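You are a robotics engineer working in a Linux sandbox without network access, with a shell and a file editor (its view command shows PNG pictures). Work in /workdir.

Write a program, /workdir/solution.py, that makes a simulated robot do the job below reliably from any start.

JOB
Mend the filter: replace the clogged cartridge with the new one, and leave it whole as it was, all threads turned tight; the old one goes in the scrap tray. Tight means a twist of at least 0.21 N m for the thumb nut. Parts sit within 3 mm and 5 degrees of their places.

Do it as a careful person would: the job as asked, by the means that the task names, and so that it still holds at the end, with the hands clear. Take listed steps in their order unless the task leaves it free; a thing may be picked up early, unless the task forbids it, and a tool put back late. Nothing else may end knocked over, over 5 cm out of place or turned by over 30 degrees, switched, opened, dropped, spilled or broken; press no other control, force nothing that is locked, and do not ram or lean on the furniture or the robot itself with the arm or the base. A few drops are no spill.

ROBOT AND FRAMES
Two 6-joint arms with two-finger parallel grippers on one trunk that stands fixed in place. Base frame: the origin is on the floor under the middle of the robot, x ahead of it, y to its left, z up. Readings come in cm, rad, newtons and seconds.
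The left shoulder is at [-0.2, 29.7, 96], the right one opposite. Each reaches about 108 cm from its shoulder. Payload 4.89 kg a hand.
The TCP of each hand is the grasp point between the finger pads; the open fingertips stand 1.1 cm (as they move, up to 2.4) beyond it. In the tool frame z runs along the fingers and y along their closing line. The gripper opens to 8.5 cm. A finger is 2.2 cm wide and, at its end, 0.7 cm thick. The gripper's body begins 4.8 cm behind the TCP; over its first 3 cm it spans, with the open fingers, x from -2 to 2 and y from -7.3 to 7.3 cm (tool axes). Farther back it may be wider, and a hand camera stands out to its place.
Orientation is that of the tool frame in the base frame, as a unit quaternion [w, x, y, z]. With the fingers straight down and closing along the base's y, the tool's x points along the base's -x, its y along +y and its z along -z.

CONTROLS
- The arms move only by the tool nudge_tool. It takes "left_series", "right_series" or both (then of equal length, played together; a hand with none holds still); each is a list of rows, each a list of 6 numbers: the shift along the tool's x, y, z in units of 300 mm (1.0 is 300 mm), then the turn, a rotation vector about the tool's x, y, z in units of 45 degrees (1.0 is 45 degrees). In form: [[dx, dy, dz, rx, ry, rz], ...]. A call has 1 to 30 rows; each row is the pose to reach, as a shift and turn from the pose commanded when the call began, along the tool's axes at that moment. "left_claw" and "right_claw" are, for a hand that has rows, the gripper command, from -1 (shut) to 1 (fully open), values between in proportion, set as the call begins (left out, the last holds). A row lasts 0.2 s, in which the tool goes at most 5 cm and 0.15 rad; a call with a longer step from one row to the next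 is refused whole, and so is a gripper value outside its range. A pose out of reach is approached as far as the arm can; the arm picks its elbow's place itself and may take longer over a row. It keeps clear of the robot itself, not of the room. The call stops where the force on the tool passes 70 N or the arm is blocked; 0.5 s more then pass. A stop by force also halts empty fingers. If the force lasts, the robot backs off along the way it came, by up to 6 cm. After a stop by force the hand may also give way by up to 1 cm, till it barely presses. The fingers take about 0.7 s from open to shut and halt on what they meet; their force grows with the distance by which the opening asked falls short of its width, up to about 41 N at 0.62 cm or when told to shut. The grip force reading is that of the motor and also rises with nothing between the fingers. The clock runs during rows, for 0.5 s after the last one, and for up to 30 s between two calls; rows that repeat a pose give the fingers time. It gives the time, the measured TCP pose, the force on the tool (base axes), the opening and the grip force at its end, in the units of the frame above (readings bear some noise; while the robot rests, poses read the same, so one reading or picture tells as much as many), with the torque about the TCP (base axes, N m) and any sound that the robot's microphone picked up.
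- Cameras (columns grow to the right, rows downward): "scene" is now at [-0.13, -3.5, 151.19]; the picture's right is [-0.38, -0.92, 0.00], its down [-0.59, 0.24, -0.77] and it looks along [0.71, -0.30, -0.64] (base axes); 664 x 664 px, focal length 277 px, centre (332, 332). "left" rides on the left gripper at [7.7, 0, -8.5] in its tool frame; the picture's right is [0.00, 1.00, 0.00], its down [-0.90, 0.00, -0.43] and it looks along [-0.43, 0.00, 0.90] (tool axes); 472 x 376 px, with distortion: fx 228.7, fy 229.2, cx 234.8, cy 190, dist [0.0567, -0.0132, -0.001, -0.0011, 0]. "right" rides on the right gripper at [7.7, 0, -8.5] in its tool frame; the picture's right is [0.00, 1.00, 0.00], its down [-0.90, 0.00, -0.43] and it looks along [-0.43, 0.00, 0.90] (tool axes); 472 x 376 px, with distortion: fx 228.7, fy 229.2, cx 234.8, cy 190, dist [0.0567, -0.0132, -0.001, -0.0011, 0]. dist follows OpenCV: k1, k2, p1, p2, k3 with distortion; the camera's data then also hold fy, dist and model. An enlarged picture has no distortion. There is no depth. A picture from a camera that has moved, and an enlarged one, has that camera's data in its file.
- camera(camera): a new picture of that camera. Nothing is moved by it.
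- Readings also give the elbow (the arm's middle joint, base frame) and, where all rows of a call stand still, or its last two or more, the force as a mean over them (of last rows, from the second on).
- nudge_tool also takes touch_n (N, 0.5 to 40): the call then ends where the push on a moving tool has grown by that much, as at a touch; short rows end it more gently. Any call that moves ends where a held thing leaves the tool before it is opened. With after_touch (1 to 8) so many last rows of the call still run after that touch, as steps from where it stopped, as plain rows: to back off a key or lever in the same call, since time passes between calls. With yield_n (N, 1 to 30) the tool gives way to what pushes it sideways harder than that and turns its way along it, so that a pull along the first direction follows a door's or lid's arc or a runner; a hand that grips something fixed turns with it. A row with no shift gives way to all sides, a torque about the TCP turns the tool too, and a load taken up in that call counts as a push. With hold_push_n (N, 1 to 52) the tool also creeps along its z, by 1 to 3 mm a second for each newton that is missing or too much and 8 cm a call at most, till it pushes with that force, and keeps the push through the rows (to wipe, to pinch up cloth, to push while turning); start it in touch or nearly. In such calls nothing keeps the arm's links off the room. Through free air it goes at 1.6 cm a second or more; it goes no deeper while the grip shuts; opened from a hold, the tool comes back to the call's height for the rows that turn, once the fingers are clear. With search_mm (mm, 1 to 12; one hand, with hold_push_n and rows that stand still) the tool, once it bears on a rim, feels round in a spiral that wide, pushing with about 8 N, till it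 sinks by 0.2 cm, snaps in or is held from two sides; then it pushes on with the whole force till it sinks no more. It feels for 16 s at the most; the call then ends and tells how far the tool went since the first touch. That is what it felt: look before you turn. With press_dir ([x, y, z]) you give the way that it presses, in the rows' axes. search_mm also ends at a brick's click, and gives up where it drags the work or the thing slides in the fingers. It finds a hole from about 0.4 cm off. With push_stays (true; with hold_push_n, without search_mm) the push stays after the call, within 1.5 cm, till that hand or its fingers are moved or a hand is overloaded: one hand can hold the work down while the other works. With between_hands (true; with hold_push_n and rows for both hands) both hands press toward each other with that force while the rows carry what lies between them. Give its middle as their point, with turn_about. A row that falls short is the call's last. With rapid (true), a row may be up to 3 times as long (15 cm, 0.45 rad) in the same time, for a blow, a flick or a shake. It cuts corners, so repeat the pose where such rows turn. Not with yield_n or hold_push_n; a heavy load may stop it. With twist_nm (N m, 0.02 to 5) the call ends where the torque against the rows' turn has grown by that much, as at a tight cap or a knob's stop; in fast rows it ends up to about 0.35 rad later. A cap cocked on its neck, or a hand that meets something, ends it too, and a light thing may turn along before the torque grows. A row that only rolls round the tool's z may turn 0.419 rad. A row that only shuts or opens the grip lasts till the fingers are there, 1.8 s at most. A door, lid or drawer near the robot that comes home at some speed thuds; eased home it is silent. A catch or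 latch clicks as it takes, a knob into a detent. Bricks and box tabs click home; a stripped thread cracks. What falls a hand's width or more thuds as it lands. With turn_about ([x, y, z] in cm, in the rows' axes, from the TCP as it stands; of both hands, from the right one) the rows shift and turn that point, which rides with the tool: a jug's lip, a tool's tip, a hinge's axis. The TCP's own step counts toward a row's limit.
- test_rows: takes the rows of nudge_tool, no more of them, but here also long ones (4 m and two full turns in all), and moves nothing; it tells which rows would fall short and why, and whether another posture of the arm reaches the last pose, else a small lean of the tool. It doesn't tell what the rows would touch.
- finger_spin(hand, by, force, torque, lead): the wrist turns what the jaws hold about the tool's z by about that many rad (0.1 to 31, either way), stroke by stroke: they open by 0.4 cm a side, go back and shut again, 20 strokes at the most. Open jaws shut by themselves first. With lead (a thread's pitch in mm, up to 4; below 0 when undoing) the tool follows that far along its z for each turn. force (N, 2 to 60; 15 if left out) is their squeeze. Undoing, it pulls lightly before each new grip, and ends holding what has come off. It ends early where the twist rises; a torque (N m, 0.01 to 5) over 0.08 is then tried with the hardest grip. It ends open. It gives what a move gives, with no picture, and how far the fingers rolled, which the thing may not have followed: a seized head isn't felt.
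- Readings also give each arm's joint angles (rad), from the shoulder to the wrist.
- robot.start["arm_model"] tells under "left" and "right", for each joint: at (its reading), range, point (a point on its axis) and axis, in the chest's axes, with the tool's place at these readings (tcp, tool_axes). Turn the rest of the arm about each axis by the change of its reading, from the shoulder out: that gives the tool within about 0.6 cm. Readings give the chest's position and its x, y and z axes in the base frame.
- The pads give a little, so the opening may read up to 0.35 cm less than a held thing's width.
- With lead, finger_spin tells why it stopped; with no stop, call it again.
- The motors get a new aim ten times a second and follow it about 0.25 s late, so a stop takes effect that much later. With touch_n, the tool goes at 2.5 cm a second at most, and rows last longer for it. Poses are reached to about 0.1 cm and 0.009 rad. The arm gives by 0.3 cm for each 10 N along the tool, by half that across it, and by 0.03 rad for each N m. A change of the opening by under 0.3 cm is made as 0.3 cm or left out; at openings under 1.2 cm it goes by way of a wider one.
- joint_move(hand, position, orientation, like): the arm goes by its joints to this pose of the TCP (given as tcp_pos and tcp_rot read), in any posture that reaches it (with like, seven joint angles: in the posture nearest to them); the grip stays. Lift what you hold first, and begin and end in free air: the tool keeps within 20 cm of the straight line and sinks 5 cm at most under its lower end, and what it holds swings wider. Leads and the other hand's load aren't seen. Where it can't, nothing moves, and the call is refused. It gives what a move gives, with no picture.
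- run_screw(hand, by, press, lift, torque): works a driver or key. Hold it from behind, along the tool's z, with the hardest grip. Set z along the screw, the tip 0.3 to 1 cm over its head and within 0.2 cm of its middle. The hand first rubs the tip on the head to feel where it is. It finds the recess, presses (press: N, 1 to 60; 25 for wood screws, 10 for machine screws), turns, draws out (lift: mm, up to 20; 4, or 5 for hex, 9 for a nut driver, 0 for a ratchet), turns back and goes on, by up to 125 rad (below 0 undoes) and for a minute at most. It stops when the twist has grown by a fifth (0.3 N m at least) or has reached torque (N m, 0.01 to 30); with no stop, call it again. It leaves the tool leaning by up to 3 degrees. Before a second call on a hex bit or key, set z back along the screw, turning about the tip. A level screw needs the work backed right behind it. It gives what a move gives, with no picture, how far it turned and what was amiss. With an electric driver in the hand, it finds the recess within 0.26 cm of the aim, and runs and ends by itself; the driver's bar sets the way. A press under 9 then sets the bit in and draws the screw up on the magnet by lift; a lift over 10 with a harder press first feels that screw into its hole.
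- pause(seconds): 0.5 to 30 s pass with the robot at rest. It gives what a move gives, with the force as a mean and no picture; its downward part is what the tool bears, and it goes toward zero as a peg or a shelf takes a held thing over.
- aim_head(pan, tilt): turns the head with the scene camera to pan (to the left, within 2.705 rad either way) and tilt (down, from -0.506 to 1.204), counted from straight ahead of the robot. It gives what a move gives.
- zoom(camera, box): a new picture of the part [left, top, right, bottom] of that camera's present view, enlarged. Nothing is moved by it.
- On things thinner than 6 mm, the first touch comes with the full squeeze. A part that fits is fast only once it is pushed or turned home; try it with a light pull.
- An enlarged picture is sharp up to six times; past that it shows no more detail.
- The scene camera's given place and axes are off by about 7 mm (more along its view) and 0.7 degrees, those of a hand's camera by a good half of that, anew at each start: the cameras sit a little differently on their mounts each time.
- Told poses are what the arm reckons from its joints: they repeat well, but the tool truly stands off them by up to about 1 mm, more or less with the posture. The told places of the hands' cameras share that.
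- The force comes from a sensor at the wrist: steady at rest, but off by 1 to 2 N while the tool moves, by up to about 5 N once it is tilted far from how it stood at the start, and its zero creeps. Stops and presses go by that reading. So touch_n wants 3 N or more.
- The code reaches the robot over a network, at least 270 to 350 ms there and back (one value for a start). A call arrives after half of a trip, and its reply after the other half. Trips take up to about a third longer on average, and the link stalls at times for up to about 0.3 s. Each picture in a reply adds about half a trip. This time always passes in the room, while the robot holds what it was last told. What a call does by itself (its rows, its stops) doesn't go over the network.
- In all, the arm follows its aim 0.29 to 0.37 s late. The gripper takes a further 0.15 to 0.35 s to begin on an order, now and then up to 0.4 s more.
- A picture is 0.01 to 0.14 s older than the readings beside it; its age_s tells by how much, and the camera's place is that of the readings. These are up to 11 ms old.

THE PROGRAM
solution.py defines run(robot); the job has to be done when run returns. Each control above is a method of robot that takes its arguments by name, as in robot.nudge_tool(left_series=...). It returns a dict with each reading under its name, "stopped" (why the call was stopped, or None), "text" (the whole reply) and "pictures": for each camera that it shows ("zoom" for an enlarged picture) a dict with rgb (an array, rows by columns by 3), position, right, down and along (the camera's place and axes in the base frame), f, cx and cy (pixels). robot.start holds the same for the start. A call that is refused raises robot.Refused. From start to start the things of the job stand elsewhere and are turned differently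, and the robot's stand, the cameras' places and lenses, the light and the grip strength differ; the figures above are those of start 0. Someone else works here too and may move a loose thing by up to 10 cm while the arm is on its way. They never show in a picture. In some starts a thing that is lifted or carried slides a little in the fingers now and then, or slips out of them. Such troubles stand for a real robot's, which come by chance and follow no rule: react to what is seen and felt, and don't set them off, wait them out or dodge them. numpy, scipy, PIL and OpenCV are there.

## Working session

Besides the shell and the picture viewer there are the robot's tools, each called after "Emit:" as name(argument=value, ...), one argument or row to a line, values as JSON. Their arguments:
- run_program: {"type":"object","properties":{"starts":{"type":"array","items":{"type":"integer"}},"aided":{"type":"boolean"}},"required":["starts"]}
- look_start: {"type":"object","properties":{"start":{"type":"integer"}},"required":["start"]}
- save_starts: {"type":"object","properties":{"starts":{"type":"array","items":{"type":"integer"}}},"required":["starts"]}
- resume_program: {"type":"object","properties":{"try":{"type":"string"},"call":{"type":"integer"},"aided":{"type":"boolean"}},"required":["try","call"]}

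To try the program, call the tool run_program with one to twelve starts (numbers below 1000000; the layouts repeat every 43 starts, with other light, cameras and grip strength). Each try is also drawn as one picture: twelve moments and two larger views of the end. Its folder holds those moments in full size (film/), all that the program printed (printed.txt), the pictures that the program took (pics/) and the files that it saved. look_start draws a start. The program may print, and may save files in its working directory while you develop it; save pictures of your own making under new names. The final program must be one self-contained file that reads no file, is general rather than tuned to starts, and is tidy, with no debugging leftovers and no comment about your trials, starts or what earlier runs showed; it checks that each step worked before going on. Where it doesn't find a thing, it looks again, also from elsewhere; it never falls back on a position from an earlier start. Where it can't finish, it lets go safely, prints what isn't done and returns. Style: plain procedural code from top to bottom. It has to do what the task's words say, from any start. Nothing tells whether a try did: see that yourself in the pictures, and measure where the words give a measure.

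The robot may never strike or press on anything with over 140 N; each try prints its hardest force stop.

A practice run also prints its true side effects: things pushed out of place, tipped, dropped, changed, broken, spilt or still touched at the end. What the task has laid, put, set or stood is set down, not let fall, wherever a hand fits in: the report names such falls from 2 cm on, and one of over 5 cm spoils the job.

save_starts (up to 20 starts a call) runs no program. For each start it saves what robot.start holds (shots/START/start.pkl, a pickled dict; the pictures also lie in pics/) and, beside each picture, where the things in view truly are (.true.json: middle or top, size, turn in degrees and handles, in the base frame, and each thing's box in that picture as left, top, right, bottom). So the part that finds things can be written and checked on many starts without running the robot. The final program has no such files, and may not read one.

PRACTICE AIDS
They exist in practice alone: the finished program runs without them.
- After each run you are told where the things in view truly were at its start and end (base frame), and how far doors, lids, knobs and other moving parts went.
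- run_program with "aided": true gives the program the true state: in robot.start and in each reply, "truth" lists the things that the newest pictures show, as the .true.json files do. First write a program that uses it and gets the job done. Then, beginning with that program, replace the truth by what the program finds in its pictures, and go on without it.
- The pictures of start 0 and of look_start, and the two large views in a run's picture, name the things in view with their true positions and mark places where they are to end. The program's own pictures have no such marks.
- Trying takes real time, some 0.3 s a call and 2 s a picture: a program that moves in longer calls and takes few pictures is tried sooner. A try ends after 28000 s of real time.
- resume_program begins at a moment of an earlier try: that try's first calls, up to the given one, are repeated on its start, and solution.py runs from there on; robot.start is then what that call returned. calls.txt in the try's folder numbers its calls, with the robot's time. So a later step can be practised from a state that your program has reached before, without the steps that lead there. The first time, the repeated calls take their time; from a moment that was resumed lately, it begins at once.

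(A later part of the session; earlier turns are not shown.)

Emit:
run_program(
  starts=[0],
  aided=true,
)

```text
start 0: the program ran to its end; ended at 15 s after 13 calls; force stops 0; side effects: none; picture: runs/005_start0/film.png
truly, at the start (base frame, cm): filter base middle [79.9, -26.8, 81.7], turned -105.0 degrees; new cartridge middle [78.1, -55.9, 78.5], turned 3.0 degrees; seal ring middle [79.9, -26.8, 85.3], turned -105.0 degrees; filter bowl middle [79.9, -26.8, 83.0], turned -105.0 degrees; thumb nut middle [79.9, -26.8, 89.0], turned -105.0 degrees; clogged cartridge middle [79.9, -26.8, 81.3], turned -105.0 degrees; scrap tray top [85.3, 4.5, 74.4], turned -110.0 degrees; cartridge board middle [73.9, -57.4, 75.0], turned -91.0 degrees; scrap tray middle [85.3, 4.5, 75.7], turned -110.0 degrees
truly, at the end (base frame, cm): filter base middle [79.9, -26.8, 81.7], turned -105.0 degrees; new cartridge middle [78.1, -55.9, 78.5], turned 3.0 degrees; seal ring middle [79.9, -26.8, 85.3], turned -105.0 degrees; filter bowl middle [79.9, -26.8, 83.0], turned -105.0 degrees; thumb nut middle [79.9, -26.8, 89.0], turned -105.0 degrees; clogged cartridge middle [79.9, -26.8, 81.3], turned -105.0 degrees; scrap tray top [85.3, 4.5, 74.4], turned -110.0 degrees; coolant filter leaflet middle [97.9, -32.2, 87.3], turned -89.0 degrees; scrap tray middle [85.3, 4.5, 75.7], turned -110.0 degrees; spares carton middle [102.8, -27.8, 118.5], turned -94.0 degrees
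ng': array([ 0.4314, -0.0012, -0.9022]), 'f': 435.6, 'cx': 233.4, 'cy': 169.3, 'age_s': 0.055, 'rgb': (376, 472, 3)}
clock: 7.1
left_tcp_pos: [56.01, 1.59, 105.49]
left_tcp_rot: [0.0, 0.0, 1.0, 0.0]
left_force: [0.7, 0.5, 0.0]
left_wrist_torque: [-0.09, 0.1, 0.01]
left_grip_width: 8.51
left_finger_force: 0.0
left_joint angles: [0.469, 0.34, 0.0, 1.393, 1.733, 1.571, 0.469]
left_elbow: [18.4, 34.91, 136.1]
right_tcp_pos: [78.03, -55.94, 100.11]
right_tcp_rot: [0.0, 0.001, 1.0, -0.001]
right_force: [0.1, 0.0, 0.0]
right_wrist_torque: [0.0, 0.0, -0.02]
right_grip_width: 8.51
right_finger_force: 0.1
right_joint angles: [-0.375, 0.588, 0.0, 1.164, 1.752, 1.573, -0.374]
right_elbow: [28.21, -50.01, 131.39]
right joints allow a turn about the tool's z of: [3.316, -2.618]
chest position: [0.02, 0.0, 95.99]
chest axes: [[1.0, 0.0, 0.0], [0.0, 1.0, 0.0], [0.0, 0.0, 1.0]]
head pan, tilt: [-0.393, 0.689]
clock: 9.8
left_tcp_pos: [56.01, 1.6, 105.49]
left_tcp_rot: [0.0, 0.0, 1.0, 0.0]
left_force: [-0.3, 0.3, 0.2]
left_wrist_torque: [-0.05, -0.03, 0.02]
left_grip_width: 8.51
left_finger_force: 0.1
left_joint angles: [0.469, 0.34, 0.0, 1.393, 1.733, 1.571, 0.469]
left_elbow: [18.3, 34.98, 136.09]
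right_tcp_pos: [79.82, -26.79, 98.03]
right_tcp_rot: [0.002, -0.004, 1.0, 0.001]
right_force: [0.1, -0.2, -0.6]
right_wrist_torque: [0.05, 0.01, 0.01]
right_grip_width: 8.51
right_finger_force: 0.1
right_joint angles: [0.024, 0.648, 0.0, 1.121, 1.772, 1.569, 0.017]
right_elbow: [31.6, -40.69, 129.9]
right joints allow a turn about the tool's z of: [2.967, -2.967]
chest position: [0.02, 0.0, 95.99]
chest axes: [[1.0, 0.0001, 0.0], [-0.0001, 1.0, 0.0], [0.0, 0.0, 1.0]]
head pan, tilt: [-0.393, 0.689]
clock: 13.4
left_tcp_pos: [56.0, 1.6, 105.5]
left_tcp_rot: [0.0, 0.0, 1.0, 0.0]
left_force: [-0.4, 0.3, -0.3]
left_wrist_torque: [-0.06, -0.04, 0.01]
left_grip_width: 8.51
left_finger_force: 0.0
left_joint angles: [0.469, 0.34, 0.0, 1.393, 1.733, 1.571, 0.469]
left_elbow: [18.4, 34.98, 136.08]
right_tcp_pos: [69.84, -26.76, 92.06]
right_tcp_rot: [0.381, 0.002, 0.925, 0.0]
right_force: [3.4, 0.2, -0.6]
right_wrist_torque: [-0.03, 0.27, 0.01]
right_grip_width: 8.51
right_finger_force: 0.1
right_joint angles: [0.04, 0.438, 0.0, 2.101, 3.321, 1.6, 0.031]
right_elbow: [24.0, -40.61, 134.5]
right joints allow a turn about the tool's z of: [2.967, -2.967]
chest position: [0.01, 0.0, 95.99]
chest axes: [[1.0, 0.0, 0.0001], [0.0, 1.0, 0.0], [-0.0001, 0.0, 1.0]]
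head pan, tilt: [-0.393, 0.689]
```

```bash
cd /workdir; ls runs/005_start0/pics; cat > tile.py <<'E'
import sys,cv2,numpy as np,os
out=sys.argv[1]; n=int(sys.argv[2]); sc=float(sys.argv[3])
ims=[]
for f in sys.argv[4:]:
    im=cv2.imread(f); im=cv2.resize(im,None,fx=sc,fy=sc,interpolation=cv2.INTER_CUBIC if sc>=1 else cv2.INTER_AREA)
    cv2.putText(im,f.replace('runs/','').replace('/pics/',' ').replace('.png',''),(4,14),0,0.45,(0,255,255),1); ims.append(im)
H=max(i.shape[0] for i in ims); W=max(i.shape[1] for i in ims)
ims=[cv2.copyMakeBorder(i,0,H-i.shape[0],0,W-i.shape[1],0) for i in ims]
while len(ims)%n: ims.append(ims[0]*0)
cv2.imwrite(out,np.vstack([np.hstack(ims[i:i+n]) for i in range(0,len(ims),n)]))
E
P=runs/005_start0/pics; python3 tile.py v/a.png 3 1 $P/00[123]_zoom.png;  python3 tile.py v/b.png 3 1.3 $P/00[5-9]*.png $P/01*.png
```

```text
000_left.json
000_left.png
000_right.json
000_right.png
000_scene.json
000_scene.png
001_zoom.json
001_zoom.png
002_zoom.json
002_zoom.png
003_zoom.json
003_zoom.png
005_right.json
005_right.png
006_zoom.json
006_zoom.png
010_right.json
010_right.png
012_zoom.json
012_zoom.png
014_right.json
014_right.png
015_zoom.json
015_zoom.png
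```

View /workdir/v/a.png

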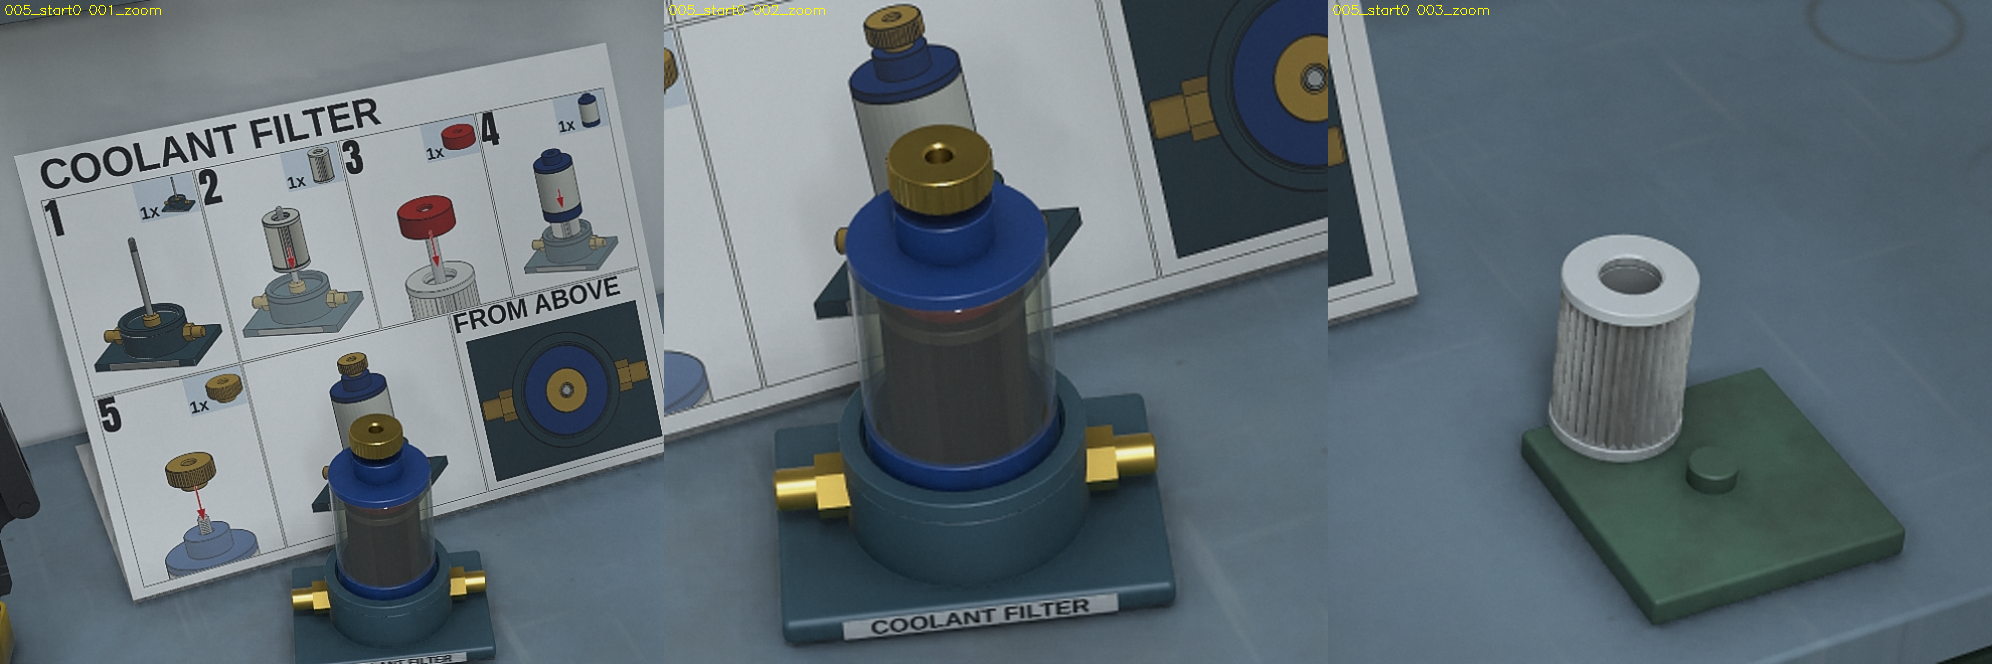

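View /workdir/v/b.png

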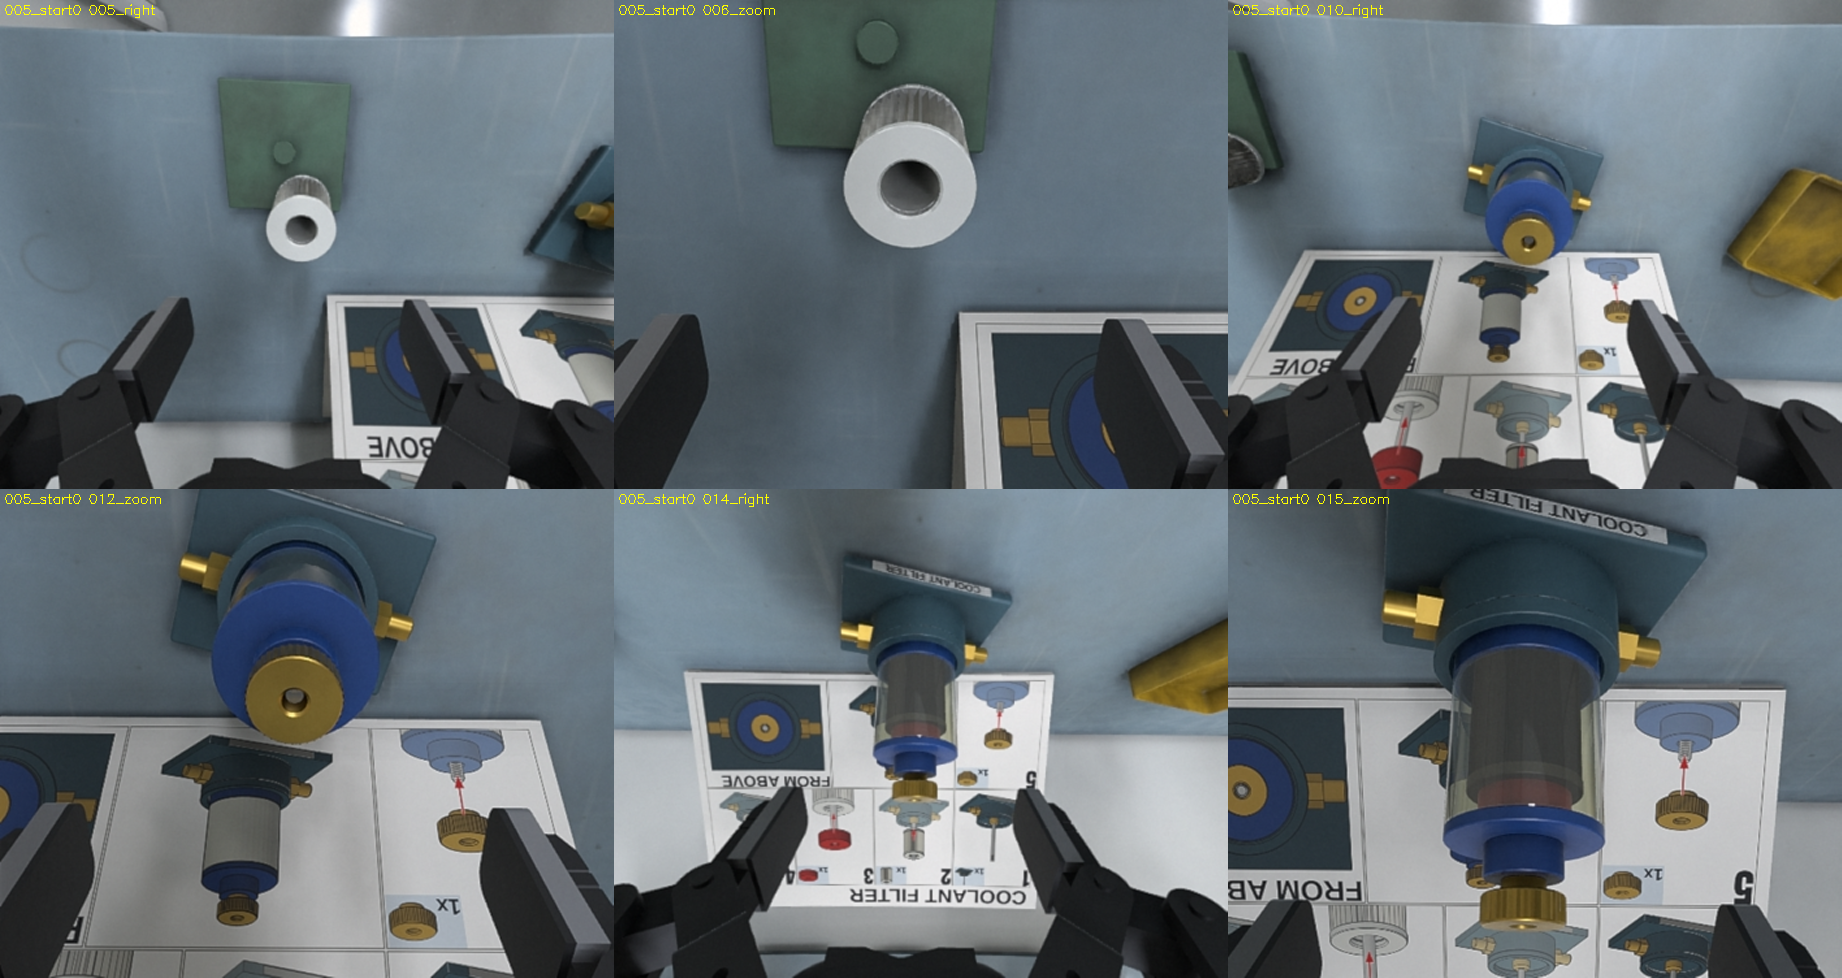

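```bash
cd /workdir; cat > lib0.py <<'E'
import numpy as np
from scipy.spatial.transform import Rotation as Rot
np.set_printoptions(precision=2, suppress=True)
S = {}
D = np.diag([-1., 1, -1])
def Rz(a): return Rot.from_euler('z', a, degrees=True).as_matrix()
def Ry(a): return Rot.from_euler('y', a, degrees=True).as_matrix()
def pose(h='right'):
    r = S['r']; q = r[h+'_tcp_rot']
    return np.array(r[h+'_tcp_pos'], float), Rot.from_quat([q[1], q[2], q[3], q[0]]).as_matrix()
def show(tag, r, h='right'):
    S['r'] = r
    extra = [l for l in r['text'].split('\n') if not l.startswith(('left_', 'right_', 'chest', 'head', 'clock', 'right joints', 'left joints'))]
    p, R = pose(h)
    print(tag, r['clock'], p, Rot.from_matrix(R @ D.T).as_rotvec(degrees=True), 'F', r[h+'_force'], 'T', r[h+'_wrist_torque'], 'w', r[h+'_grip_width'], r[h+'_finger_force'], r['stopped'], extra)
    return r
def proj(p, X):
    d = np.array(X) - p['position']; z = d @ p['along']
    return np.array([p['cx'] + p['f'] * (d @ p['right']) / z, p['cy'] + p['f'] * (d @ p['down']) / z])
def go(robot, P, R=D, h='right', step=4.0, w=None, hold=1, **kw):
    p0, R0 = pose(h)
    d = R0.T @ (np.array(P) - p0); rv = Rot.from_matrix(R0.T @ R).as_rotvec()
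    n = int(max(np.linalg.norm(d) / step, np.linalg.norm(rv) / 0.14)) + 1
    rows = [list(d * k / n / 30) + list(rv * k / n / (np.pi / 4)) for k in range(1, n + 1)]
    rows += [rows[-1]] * hold
    if w is not None: kw[h + '_claw'] = w / 8.5 * 2 - 1
    return show('go %s' % np.array(P), robot.nudge_tool(**{h + '_series': rows}, **kw), h)
def grip(robot, w, h='right', n=3):
    return show('grip %s' % w, robot.nudge_tool(**{h + '_series': [[0]*6]*n, h + '_claw': w / 8.5 * 2 - 1}), h)
def snap(robot, X, half, cam='right'):
    p, R = pose(cam)
    c = dict(position=p + R @ [7.7, 0, -8.5], right=R @ [0, 1, 0], down=R @ [-.902, 0, -.431], along=R @ [-.431, 0, .902], f=228.7, cx=235, cy=190)
    u, v = proj(c, X); a = half * c['f'] / ((np.array(X) - c['position']) @ c['along'])
    box = [max(0, int(u - a * 1.255)), max(0, int(v - a)), min(472, int(u + a * 1.255)), min(376, int(v + a))]
    return robot.zoom(camera=cam, box=box)
def scene(robot, X, w):
    u, v = proj(S['scene'], X)
    return robot.zoom(camera='scene', box=[int(u - w), int(v - w), int(u + w), int(v + w)])
def truth(r):
    for t in r.get('truth', []):
        if 'centre' in t: print('   ', t['name'], t['centre'], t['size'], t['yaw'], t['tilt'], t['foot_top_z'])
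E
cat lib0.py > solution.py; cat >> solution.py <<'E'
def run(robot):
    S['r'] = r = robot.start; S['scene'] = r['pictures']['scene']
    F = np.array([79.9, -26.8, 0])
    go(robot, F + [0, 0, 100], w=5)
    go(robot, F + [0, 0, 94])
    snap(robot, F + [0, 0, 89.9], 2.5)
    go(robot, F + [0, 0, 90.9], step=1.5, hold=3)
    snap(robot, F + [0, 0, 89.9], 2.5)
    grip(robot, 2.9)
    grip(robot, 0)
    truth(scene(robot, F + [0, 0, 88], 20))
    show('spin', robot.finger_spin(hand='right', by=-6.28, force=30, torque=1.0, lead=-1.25))
    truth(scene(robot, F + [0, 0, 88], 20))
    show('spin', robot.finger_spin(hand='right', by=-12.56, force=30, torque=1.0, lead=-1.25))
    truth(scene(robot, F + [0, 0, 88], 20))
E
```

```text
(no output)
```

Emit:
run_program(
  starts=[0],
  aided=true,
)

```text
start 0: the program ran to its end; ended at 123 s after 12 calls; force stops 0; side effects: none; picture: runs/006_start0/film.png
truly, at the start (base frame, cm): filter base middle [79.9, -26.8, 81.7], turned -105.0 degrees; new cartridge middle [78.1, -55.9, 78.5], turned 3.0 degrees; seal ring middle [79.9, -26.8, 85.3], turned -105.0 degrees; filter bowl middle [79.9, -26.8, 83.0], turned -105.0 degrees; thumb nut middle [79.9, -26.8, 89.0], turned -105.0 degrees; clogged cartridge middle [79.9, -26.8, 81.3], turned -105.0 degrees; scrap tray top [85.3, 4.5, 74.4], turned -110.0 degrees; cartridge board middle [73.9, -57.4, 75.0], turned -91.0 degrees; scrap tray middle [85.3, 4.5, 75.7], turned -110.0 degrees
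truly, at the end (base frame, cm): filter base middle [79.9, -26.8, 81.7], turned -105.0 degrees; seal ring middle [79.9, -26.8, 85.3], turned -105.0 degrees; filter bowl middle [79.9, -26.8, 83.0], turned -105.0 degrees; thumb nut middle [79.9, -26.8, 89.4], turned -106.0 degrees; clogged cartridge middle [79.9, -26.8, 81.3], turned -105.0 degrees; scrap tray top [85.3, 4.5, 74.4], turned -110.0 degrees; coolant filter leaflet middle [97.9, -32.2, 87.3], turned -89.0 degrees; cartridge board middle [73.9, -57.4, 75.0], turned -91.0 degrees; spares carton middle [102.8, -27.8, 118.5], turned -94.0 degrees; scrap tray middle [85.3, 4.5, 75.7], turned -110.0 degrees; punch board middle [92.0, -18.8, 53.2], turned -90.0 degrees
.2, 3.2, 1.8] -105.0 0 [88.1, 89.9]
    clogged cartridge [79.9, -26.8, 81.3] [4.8, 4.8, 6.6] -105.0 0 [78.0, 84.6]
    coolant filter leaflet [97.9, -32.2, 87.3] [42.0, 19.3, 26.5] -89.0 0 [74.0, 100.5]
    cartridge board [73.9, -57.4, 75.0] [10.0, 10.0, 2.0] -91.0 0 [74.0, 76.0]
    scrap tray [85.3, 4.5, 75.7] [13.0, 11.0, 3.5] -110.0 0 [74.0, 77.5]
    spares carton [102.8, -27.8, 118.5] [4.5, 6.0, 5.0] -94.0 0 [116.0, 121.0]
    punch board [92.0, -18.8, 53.2] [24.0, 20.0, 6.4] -90.0 0 [50.0, 56.4]
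spin 52.1 [ 79.88 -26.72  91.12] [0.34 0.   0.  ] F [0.1, -0.2, 0.1] T [0.02, 0.01, -0.02] w 4.72 0.1 None ['fingers rolled: -6.283', 'strokes: 4']
    filter base [79.9, -26.8, 81.7] [13.0, 10.0, 15.3] -105.0 0 [74.0, 89.3]
    new cartridge [78.1, -55.9, 78.5] [4.8, 4.8, 6.6] 3.0 0 [75.2, 81.8]
    seal ring [79.9, -26.8, 85.3] [3.8, 3.8, 1.4] -105.0 0 [84.6, 86.0]
    filter bowl [79.9, -26.8, 83.0] [6.4, 6.4, 10.1] -105.0 0 [78.0, 88.1]
    thumb nut [79.9, -26.8, 89.1] [3.2, 3.2, 1.8] -105.0 0 [88.2, 90.0]
    clogged cartridge [79.9, -26.8, 81.3] [4.8, 4.8, 6.6] -105.0 0 [78.0, 84.6]
    coolant filter leaflet [97.9, -32.2, 87.3] [42.0, 19.3, 26.5] -89.0 0 [74.0, 100.5]
    cartridge board [73.9, -57.4, 75.0] [10.0, 10.0, 2.0] -91.0 0 [74.0, 76.0]
    scrap tray [85.3, 4.5, 75.7] [13.0, 11.0, 3.5] -110.0 0 [74.0, 77.5]
    spares carton [102.8, -27.8, 118.5] [4.5, 6.0, 5.0] -94.0 0 [116.0, 121.0]
    punch board [92.0, -18.8, 53.2] [24.0, 20.0, 6.4] -90.0 0 [50.0, 56.4]
spin 122.6 [ 79.84 -26.74  91.37] [ 0.46  0.11 -0.69] F [-0.3, -0.3, -0.2] T [0.05, -0.04, -0.02] w 4.72 0.0 None ['fingers rolled: -12.566', 'strokes: 6']
    filter base [79.9, -26.8, 81.7] [13.0, 10.0, 15.3] -105.0 0 [74.0, 89.3]
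    new cartridge [78.1, -55.9, 78.5] [4.8, 4.8, 6.6] 3.0 0 [75.2, 81.8]
    seal ring [79.9, -26.8, 85.3] [3.8, 3.8, 1.4] -105.0 0 [84.6, 86.0]
    filter bowl [79.9, -26.8, 83.0] [6.4, 6.4, 10.1] -105.0 0 [78.0, 88.1]
    thumb nut [79.9, -26.8, 89.4] [3.2, 3.2, 1.8] -106.0 0 [88.5, 90.3]
    clogged cartridge [79.9, -26.8, 81.3] [4.8, 4.8, 6.6] -105.0 0 [78.0, 84.6]
    coolant filter leaflet [97.9, -32.2, 87.3] [42.0, 19.3, 26.5] -89.0 0 [74.0, 100.5]
    cartridge board [73.9, -57.4, 75.0] [10.0, 10.0, 2.0] -91.0 0 [74.0, 76.0]
    spares carton [102.8, -27.8, 118.5] [4.5, 6.0, 5.0] -94.0 0 [116.0, 121.0]
    scrap tray [85.3, 4.5, 75.7] [13.0, 11.0, 3.5] -110.0 0 [74.0, 77.5]
    punch board [92.0, -18.8, 53.2] [24.0, 20.0, 6.4] -90.0 0 [50.0, 56.4]
```

```bash
cd /workdir; grep -v '^    ' runs/006_start0/printed.txt; cat runs/006_start0/calls.txt; python3 tile.py v/a.png 3 1 runs/006_start0/pics/*zoom.png
cat lib0.py > solution.py; cat >> solution.py <<'E'
def run(robot):
    S['r'] = r = robot.start
    S['scene'] = robot.camera(camera='scene')['pictures']['scene']
    show('p', robot.pause(seconds=0.5))
    F = np.array([79.9, -26.8, 0])
    show('spin', robot.finger_spin(hand='right', by=-31, force=30, torque=1.0, lead=-1.25))
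    print(S['r']['text'])
    r = scene(robot, F + [0, 0, 88], 20)
    truth(r)
    if S['r']['right_grip_width'] > 4:
        show('spin', robot.finger_spin(hand='right', by=-15, force=30, torque=1.0, lead=-1.25))
        truth(scene(robot, F + [0, 0, 88], 20))
E
```

```text
go [ 79.9 -26.8 100. ] 3.2 [ 79.87 -26.78  99.91] [-0.11  0.   -0.11] F [0.0, -0.7, -0.1] T [0.1, -0.02, -0.02] w 5.04 0.1 None []
go [ 79.9 -26.8  94. ] 4.8 [ 79.88 -26.79  94.03] [-0.11  0.   -0.11] F [0.6, -0.7, 0.2] T [0.11, 0.07, -0.01] w 5.04 0.1 None []
go [ 79.9 -26.8  90.9] 7.5 [ 79.88 -26.83  90.96] [ 0.46 -0.11  0.46] F [-0.1, -0.5, 0.4] T [0.11, -0.02, 0.0] w 5.04 0.0 None []
grip 2.9 10.4 [ 79.87 -26.74  90.97] [0.11 0.34 0.34] F [-2.1, 0.9, 0.8] T [0.16, 0.06, -0.04] w 3.08 11.4 None []
grip 0 12.7 [ 79.88 -26.75  90.97] [0.23 0.34 0.34] F [-1.0, 2.5, 0.3] T [0.18, 0.03, -0.04] w 3.08 39.8 None []
spin 52.1 [ 79.88 -26.72  91.12] [0.34 0.   0.  ] F [0.1, -0.2, 0.1] T [0.02, 0.01, -0.02] w 4.72 0.1 None ['fingers rolled: -6.283', 'strokes: 4']
spin 122.6 [ 79.84 -26.74  91.37] [ 0.46  0.11 -0.69] F [-0.3, -0.3, -0.2] T [0.05, -0.04, -0.02] w 4.72 0.0 None ['fingers rolled: -12.566', 'strokes: 6']
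1 3.2 s nudge_tool
2 4.8 s nudge_tool
3 5.1 s zoom
4 7.5 s nudge_tool
5 7.8 s zoom
6 10.4 s nudge_tool
7 12.7 s nudge_tool
8 13.1 s zoom
9 52.1 s finger_spin
10 52.5 s zoom
11 122.6 s finger_spin
12 122.9 s zoom
```

Emit:
resume_program(
  try="runs/006_start0",
  call=11,
  aided=true,
)

```text
start 0: the program ran to its end; ended at 260 s after 6 calls; force stops 0; side effects: none; picture: runs/007_start0/film.png
truly, at the start (base frame, cm): filter base middle [79.9, -26.8, 81.7], turned -105.0 degrees; new cartridge middle [78.1, -55.9, 78.5], turned 3.0 degrees; seal ring middle [79.9, -26.8, 85.3], turned -105.0 degrees; filter bowl middle [79.9, -26.8, 83.0], turned -105.0 degrees; thumb nut middle [79.9, -26.8, 89.0], turned -105.0 degrees; clogged cartridge middle [79.9, -26.8, 81.3], turned -105.0 degrees; scrap tray top [85.3, 4.5, 74.4], turned -110.0 degrees; cartridge board middle [73.9, -57.4, 75.0], turned -91.0 degrees; scrap tray middle [85.3, 4.5, 75.7], turned -110.0 degrees
truly, at the end (base frame, cm): filter base middle [79.9, -26.8, 81.7], turned -105.0 degrees; seal ring middle [79.9, -26.8, 85.3], turned -105.0 degrees; filter bowl middle [79.9, -26.8, 83.0], turned -105.0 degrees; thumb nut middle [79.9, -26.8, 89.7], turned -157.0 degrees; clogged cartridge middle [79.9, -26.8, 81.3], turned -105.0 degrees; scrap tray top [85.3, 4.5, 74.4], turned -110.0 degrees; coolant filter leaflet middle [97.9, -32.2, 87.3], turned -89.0 degrees; spares carton middle [102.8, -27.8, 118.5], turned -94.0 degrees; scrap tray middle [85.3, 4.5, 75.7], turned -110.0 degrees; punch board middle [92.0, -18.8, 53.2], turned -90.0 degrees
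left_grip_width: 8.51
left_finger_force: 0.1
left_joint angles: [0.469, 0.34, 0.0, 1.393, 1.733, 1.571, 0.469]
left_elbow: [18.41, 35.0, 136.09]
right_tcp_pos: [79.89, -26.72, 91.69]
right_tcp_rot: [0.003, 0.964, -0.267, -0.005]
right_force: [-0.4, -0.3, -0.1]
right_mean force: [-0.42, -0.25, -0.21]
right_wrist_torque: [0.06, -0.06, -0.01]
right_grip_width: 4.72
right_finger_force: 0.0
right_joint angles: [0.026, 0.7, 0.0, 1.194, 1.883, 1.574, -2.573]
right_elbow: [33.41, -40.61, 128.5]
chest position: [0.02, 0.0, 95.99]
chest axes: [[1.0, 0.0, 0.0], [0.0, 1.0, 0.0], [0.0, 0.0, 1.0]]
head pan, tilt: [-0.393, 0.689]
fingers rolled: -15.184
strokes: 6
    filter base [79.9, -26.8, 81.7] [13.0, 10.0, 15.3] -105.0 0 [74.0, 89.3]
    new cartridge [78.1, -55.9, 78.5] [4.8, 4.8, 6.6] 3.0 0 [75.2, 81.8]
    seal ring [79.9, -26.8, 85.3] [3.8, 3.8, 1.4] -105.0 0 [84.6, 86.0]
    filter bowl [79.9, -26.8, 83.0] [6.4, 6.4, 10.1] -105.0 0 [78.0, 88.1]
    thumb nut [79.9, -26.8, 89.7] [3.2, 3.2, 1.8] 44.0 0 [88.8, 90.6]
    clogged cartridge [79.9, -26.8, 81.3] [4.8, 4.8, 6.6] -105.0 0 [78.0, 84.6]
    coolant filter leaflet [97.9, -32.2, 87.3] [42.0, 19.3, 26.5] -89.0 0 [74.0, 100.5]
    spares carton [102.8, -27.8, 118.5] [4.5, 6.0, 5.0] -94.0 0 [116.0, 121.0]
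    cartridge board [73.9, -57.4, 75.0] [10.0, 10.0, 2.0] -91.0 0 [74.0, 76.0]
    scrap tray [85.3, 4.5, 75.7] [13.0, 11.0, 3.5] -110.0 0 [74.0, 77.5]
    punch board [92.0, -18.8, 53.2] [24.0, 20.0, 6.4] -90.0 0 [50.0, 56.4]
spin 259.3 [ 79.92 -26.73  91.96] [  0.47   0.62 149.73] F [-0.2, -0.6, -0.2] T [0.09, -0.04, -0.02] w 4.68 0.1 None ['fingers rolled: -9.425', 'strokes: 6']
    filter base [79.9, -26.8, 81.7] [13.0, 10.0, 15.3] -105.0 0 [74.0, 89.3]
    new cartridge [78.1, -55.9, 78.5] [4.8, 4.8, 6.6] 3.0 0 [75.2, 81.8]
    seal ring [79.9, -26.8, 85.3] [3.8, 3.8, 1.4] -105.0 0 [84.6, 86.0]
    filter bowl [79.9, -26.8, 83.0] [6.4, 6.4, 10.1] -105.0 0 [78.0, 88.1]
    thumb nut [79.9, -26.8, 89.7] [3.2, 3.2, 1.8] -157.0 0 [88.8, 90.6]
    clogged cartridge [79.9, -26.8, 81.3] [4.8, 4.8, 6.6] -105.0 0 [78.0, 84.6]
    coolant filter leaflet [97.9, -32.2, 87.3] [42.0, 19.3, 26.5] -89.0 0 [74.0, 100.5]
    spares carton [102.8, -27.8, 118.5] [4.5, 6.0, 5.0] -94.0 0 [116.0, 121.0]
    cartridge board [73.9, -57.4, 75.0] [10.0, 10.0, 2.0] -91.0 0 [74.0, 76.0]
    scrap tray [85.3, 4.5, 75.7] [13.0, 11.0, 3.5] -110.0 0 [74.0, 77.5]
    punch board [92.0, -18.8, 53.2] [24.0, 20.0, 6.4] -90.0 0 [50.0, 56.4]
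```

View /workdir/v/a.png

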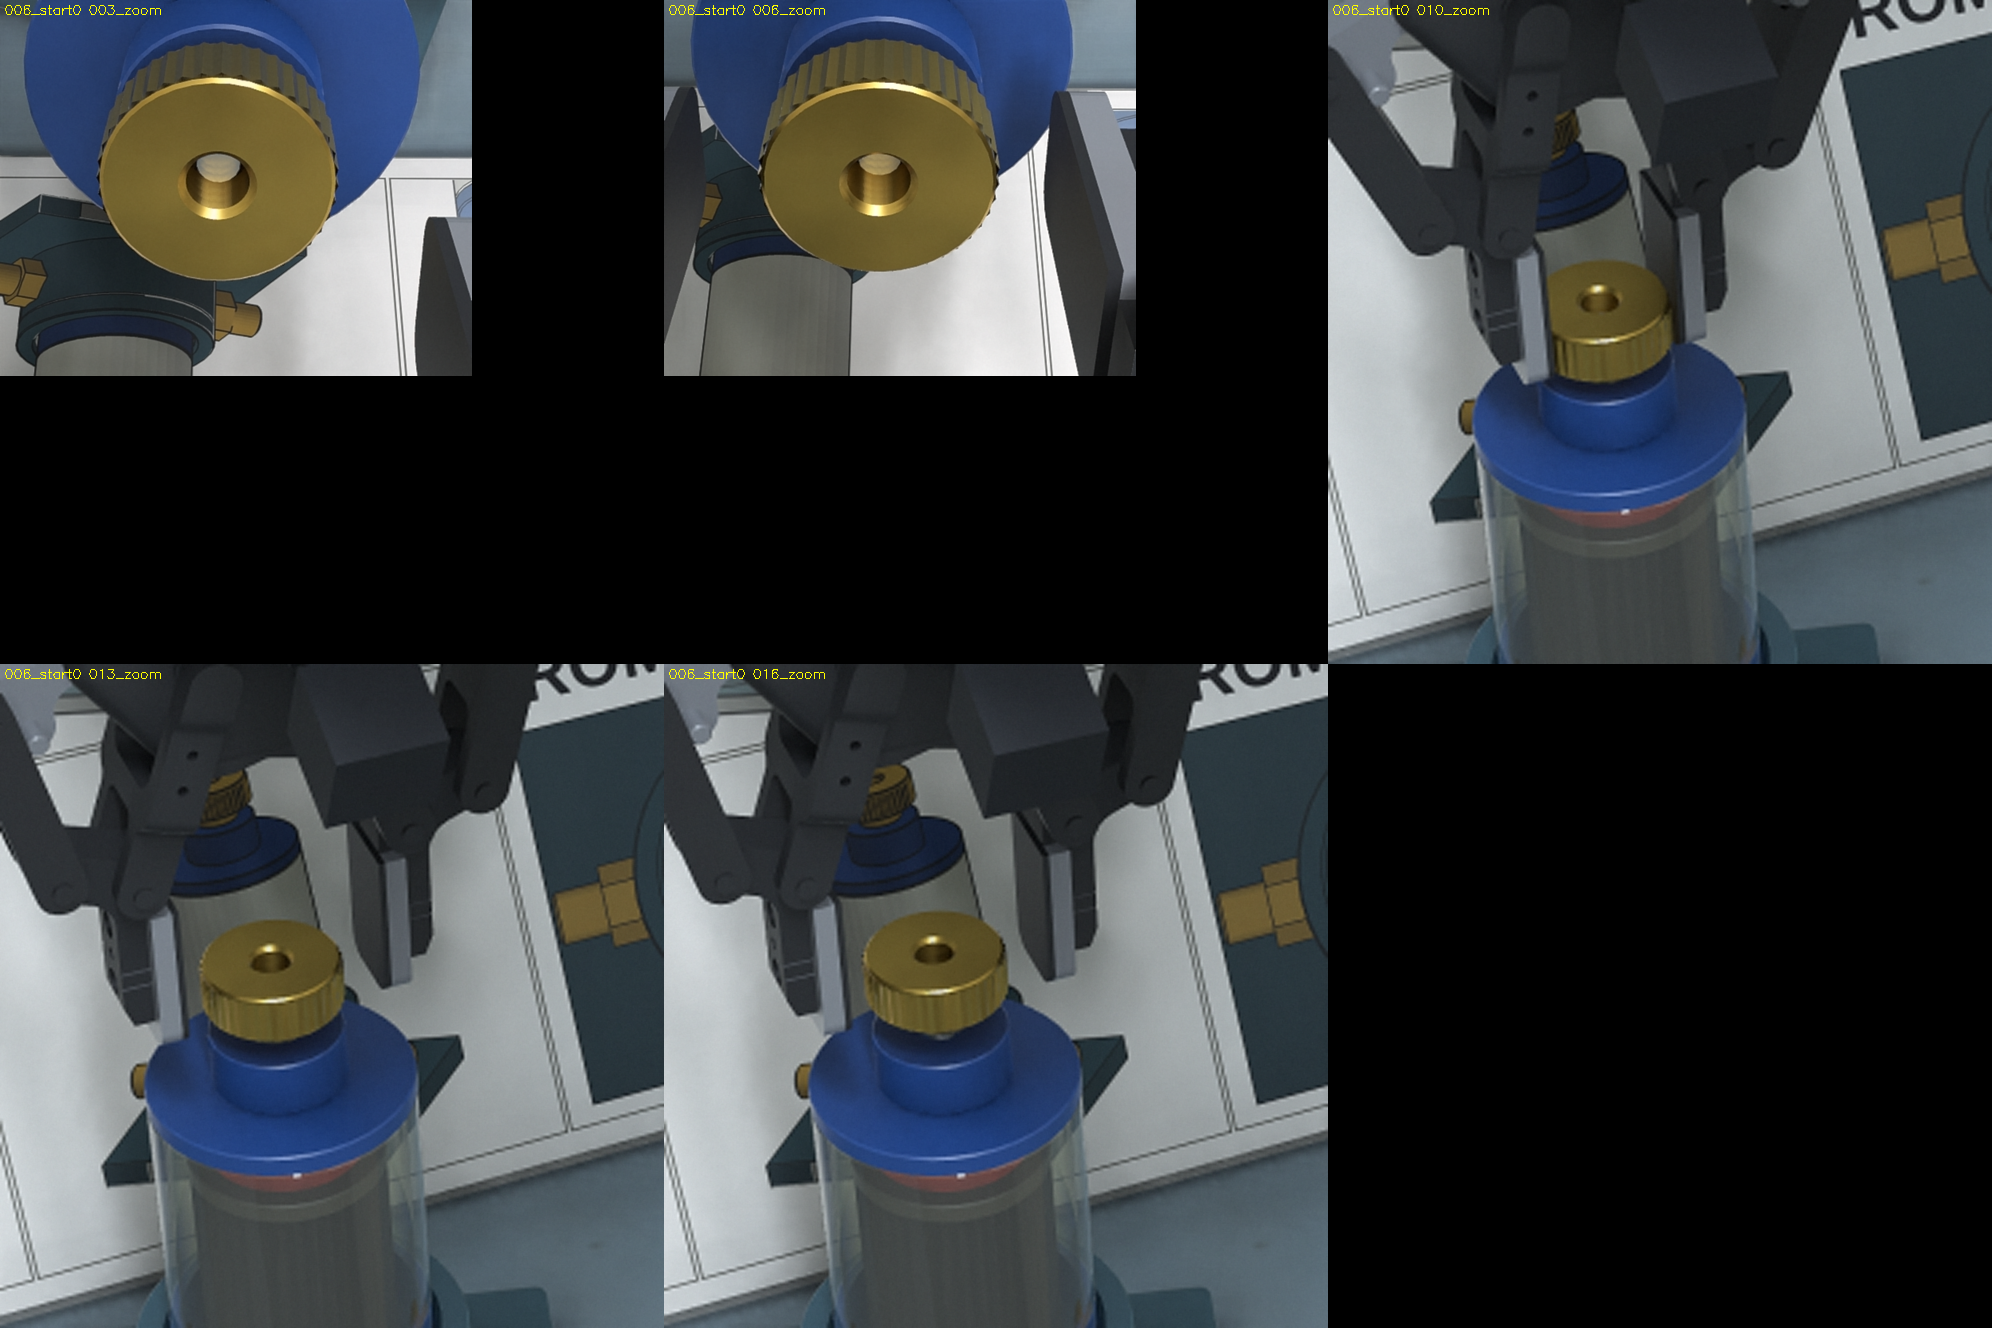

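```bash
cd /workdir; cat runs/007_start0/calls.txt; cat lib0.py > solution.py; cat >> solution.py <<'E'
def only(r, name):
    for t in r.get('truth', []):
        if 'centre' in t and t['name'] == name: print('   ', t['name'], t['centre'], t['yaw'], t['tilt'], t['foot_top_z'])
def run(robot):
    S['r'] = r = robot.start
    S['scene'] = robot.camera(camera='scene')['pictures']['scene']
    show('p', robot.pause(seconds=0.5))
    F = np.array([79.88, -26.75, 0])
    go(robot, F + [0, 0, 91.7], hold=2)
    grip(robot, 2.7)
    snap(robot, F + [0, 0, 90.6], 2.5)
    go(robot, F + [0, 0, 92.0], step=0.2, hold=2)
    go(robot, F + [0, 0, 94], step=0.5, touch_n=8)
    only(scene(robot, F + [0, 0, 88], 20), 'thumb nut')
    go(robot, F + [0, 0, 97])
    snap(robot, F + [0, 0, 94], 5)
    N = np.array([72, -42, 0])
    go(robot, N + [0, 0, 97])
    go(robot, N + [0, 0, 79])
    go(robot, N + [0, 0, 76], step=0.3, touch_n=4)
    grip(robot, 5)
    go(robot, N + [0, 0, 85])
    only(snap(robot, N + [0, 0, 75.8], 2.5), 'thumb nut')
    go(robot, N + [0, 0, 97])
    go(robot, F + [0, 0, 94])
    snap(robot, F + [0, 0, 88], 3.5)
    go(robot, F + [0, 0, 89.2], hold=2)
    snap(robot, F + [0, 0, 88], 2.5)
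    grip(robot, 0)
    go(robot, F + [0, 0, 90.2], step=0.3, hold=2)
    go(robot, F + [0, 0, 102], step=1.5, hold=2)
    only(scene(robot, F + [0, 0, 88], 28), 'filter bowl')
    B = np.array([71, -14, 0])
    go(robot, B + [0, 0, 102])
    go(robot, B + [0, 0, 87])
    go(robot, B + [0, 0, 84], step=0.3, touch_n=4)
    grip(robot, 6)
    go(robot, B + [0, 0, 95])
    only(snap(robot, B + [0, 0, 84], 4), 'filter bowl')
    go(robot, F + [0, 0, 94])
    snap(robot, F + [0, 0, 86], 3.5)
    truth(scene(robot, F + [0, 0, 84], 20))
E
```

```text
1 3.2 s nudge_tool
2 4.8 s nudge_tool
3 5.1 s zoom
4 7.5 s nudge_tool
5 7.8 s zoom
6 10.4 s nudge_tool
7 12.7 s nudge_tool
8 13.1 s zoom
9 52.1 s finger_spin
10 52.5 s zoom
11 122.6 s finger_spin
12 122.9 s camera
13 124.5 s pause
14 195.0 s finger_spin
15 195.3 s zoom
16 259.3 s finger_spin
17 259.7 s zoom
```

Emit:
resume_program(
  try="runs/007_start0",
  call=14,
  aided=true,
)

```text
start 0: the program ran to its end; ended at 252 s after 34 calls; force stops 0; side effects: none; picture: runs/008_start0/film.png
truly, at the start (base frame, cm): filter base middle [79.9, -26.8, 81.7], turned -105.0 degrees; new cartridge middle [78.1, -55.9, 78.5], turned 3.0 degrees; seal ring middle [79.9, -26.8, 85.3], turned -105.0 degrees; filter bowl middle [79.9, -26.8, 83.0], turned -105.0 degrees; thumb nut middle [79.9, -26.8, 89.0], turned -105.0 degrees; clogged cartridge middle [79.9, -26.8, 81.3], turned -105.0 degrees; scrap tray top [85.3, 4.5, 74.4], turned -110.0 degrees; cartridge board middle [73.9, -57.4, 75.0], turned -91.0 degrees; scrap tray middle [85.3, 4.5, 75.7], turned -110.0 degrees
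truly, at the end (base frame, cm): filter base middle [71.0, -14.0, 81.7], turned -105.0 degrees; new cartridge middle [78.1, -55.9, 78.5], turned 3.0 degrees; seal ring middle [70.9, -14.0, 85.3], turned -103.0 degrees; filter bowl middle [71.0, -14.0, 83.0], turned -105.0 degrees; thumb nut middle [71.0, -14.0, 89.7], turned 45.0 degrees; clogged cartridge middle [71.0, -13.9, 81.3], turned -105.0 degrees; scrap tray top [85.3, 4.5, 74.4], turned -110.0 degrees; coolant filter leaflet middle [97.9, -32.2, 87.3], turned -89.0 degrees; spares carton middle [102.8, -27.8, 118.5], turned -94.0 degrees; cartridge board middle [73.9, -57.4, 75.0], turned -91.0 degrees; scrap tray middle [85.3, 4.5, 75.7], turned -110.0 degrees
-0.03] w 5.04 0.0 None []
go [ 79.88 -26.75  94.  ] 226.0 [ 79.94 -26.83  94.03] [ 0.   -0.34 -0.34] F [-0.6, -0.1, 0.5] T [0.0, -0.08, -0.03] w 5.04 0.1 None []
go [ 79.88 -26.75  89.2 ] 228.3 [ 79.84 -26.75  89.23] [0.23 0.11 0.11] F [-0.4, 0.4, -0.1] T [-0.04, -0.07, 0.0] w 5.04 0.0 None []
grip 0 230.8 [ 79.84 -26.75  89.24] [0.23 0.11 0.11] F [-0.7, 1.0, 0.1] T [-0.11, -0.1, 0.0] w 3.08 40.9 None []
go [ 79.88 -26.75  90.2 ] 233.0 [ 79.9  -26.75  89.92] [-0.46  0.    0.11] F [-1.1, 0.1, -7.4] T [-0.01, -0.09, -0.02] w 3.08 40.9 None []
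go [ 79.88 -26.75 102.  ] 237.0 [ 79.94 -26.77 102.26] [0.11 0.23 0.11] F [-0.1, -0.4, -25.0] T [0.06, -0.02, -0.03] w 3.08 40.2 None []
    filter bowl [79.9, -26.8, 96.1] -105.0 0 [91.0, 101.1]
go [ 71 -14 102] 239.6 [ 71.05 -13.97 102.  ] [ 0.23 -0.11  0.  ] F [0.2, -0.5, -24.9] T [0.03, -0.08, -0.02] w 3.08 40.6 None []
go [ 71 -14  87] 241.6 [ 71.03 -13.92  89.25] [ 0.34 -0.8   0.  ] F [-7.6, -0.5, 23.4] T [0.05, 0.09, -0.06] w 3.08 41.1 None []
go [ 71 -14  84] 243.0 [ 71.06 -13.92  89.75] [-0.11 -0.46  0.  ] F [-4.6, -1.7, -8.9] T [0.04, -0.06, -0.01] w 3.08 39.8 stopped in row 3 (right hand): the force on the tool changed by as much as was asked; the commanded pose now lies on the row's line, as far along as the tool got ["stopped in row 3 (right hand): the force on the tool changed by as much as was asked; the commanded pose now lies on the row's line, as far along as the tool got"]
grip 6 246.8 [ 71.08 -13.93  89.76] [ 0.   -0.34  0.  ] F [-0.8, -0.5, -0.1] T [0.09, -0.12, 0.0] w 6.05 0.1 None []
go [ 71 -14  95] 248.4 [ 71.02 -14.    94.34] [-0.34  0.34  0.  ] F [0.1, -0.3, -0.7] T [0.06, 0.01, -0.02] w 6.05 0.0 None []
    filter bowl [71.0, -14.0, 83.0] -105.0 0 [78.0, 88.1]
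go [ 79.88 -26.75  94.  ] 250.9 [ 79.83 -26.82  93.93] [0.11 0.11 0.  ] F [-0.4, -0.1, 0.0] T [0.03, -0.04, 0.0] w 6.05 0.0 None []
    filter base [71.0, -14.0, 81.7] [13.0, 10.0, 15.3] -105.0 0 [74.0, 89.3]
    seal ring [70.9, -14.0, 85.3] [3.8, 3.8, 1.4] -103.0 0 [84.6, 86.0]
    filter bowl [71.0, -14.0, 83.0] [6.4, 6.4, 10.1] -105.0 0 [78.0, 88.1]
    thumb nut [71.0, -14.0, 89.7] [3.2, 3.2, 1.8] 45.0 0 [88.8, 90.6]
    clogged cartridge [71.0, -13.9, 81.3] [4.8, 4.8, 6.6] -105.0 0 [78.0, 84.6]
    coolant filter leaflet [97.9, -32.2, 87.3] [42.0, 19.3, 26.5] -89.0 0 [74.0, 100.5]
    spares carton [102.8, -27.8, 118.5] [4.5, 6.0, 5.0] -94.0 0 [116.0, 121.0]
    scrap tray [85.3, 4.5, 75.7] [13.0, 11.0, 3.5] -110.0 0 [74.0, 77.5]
```

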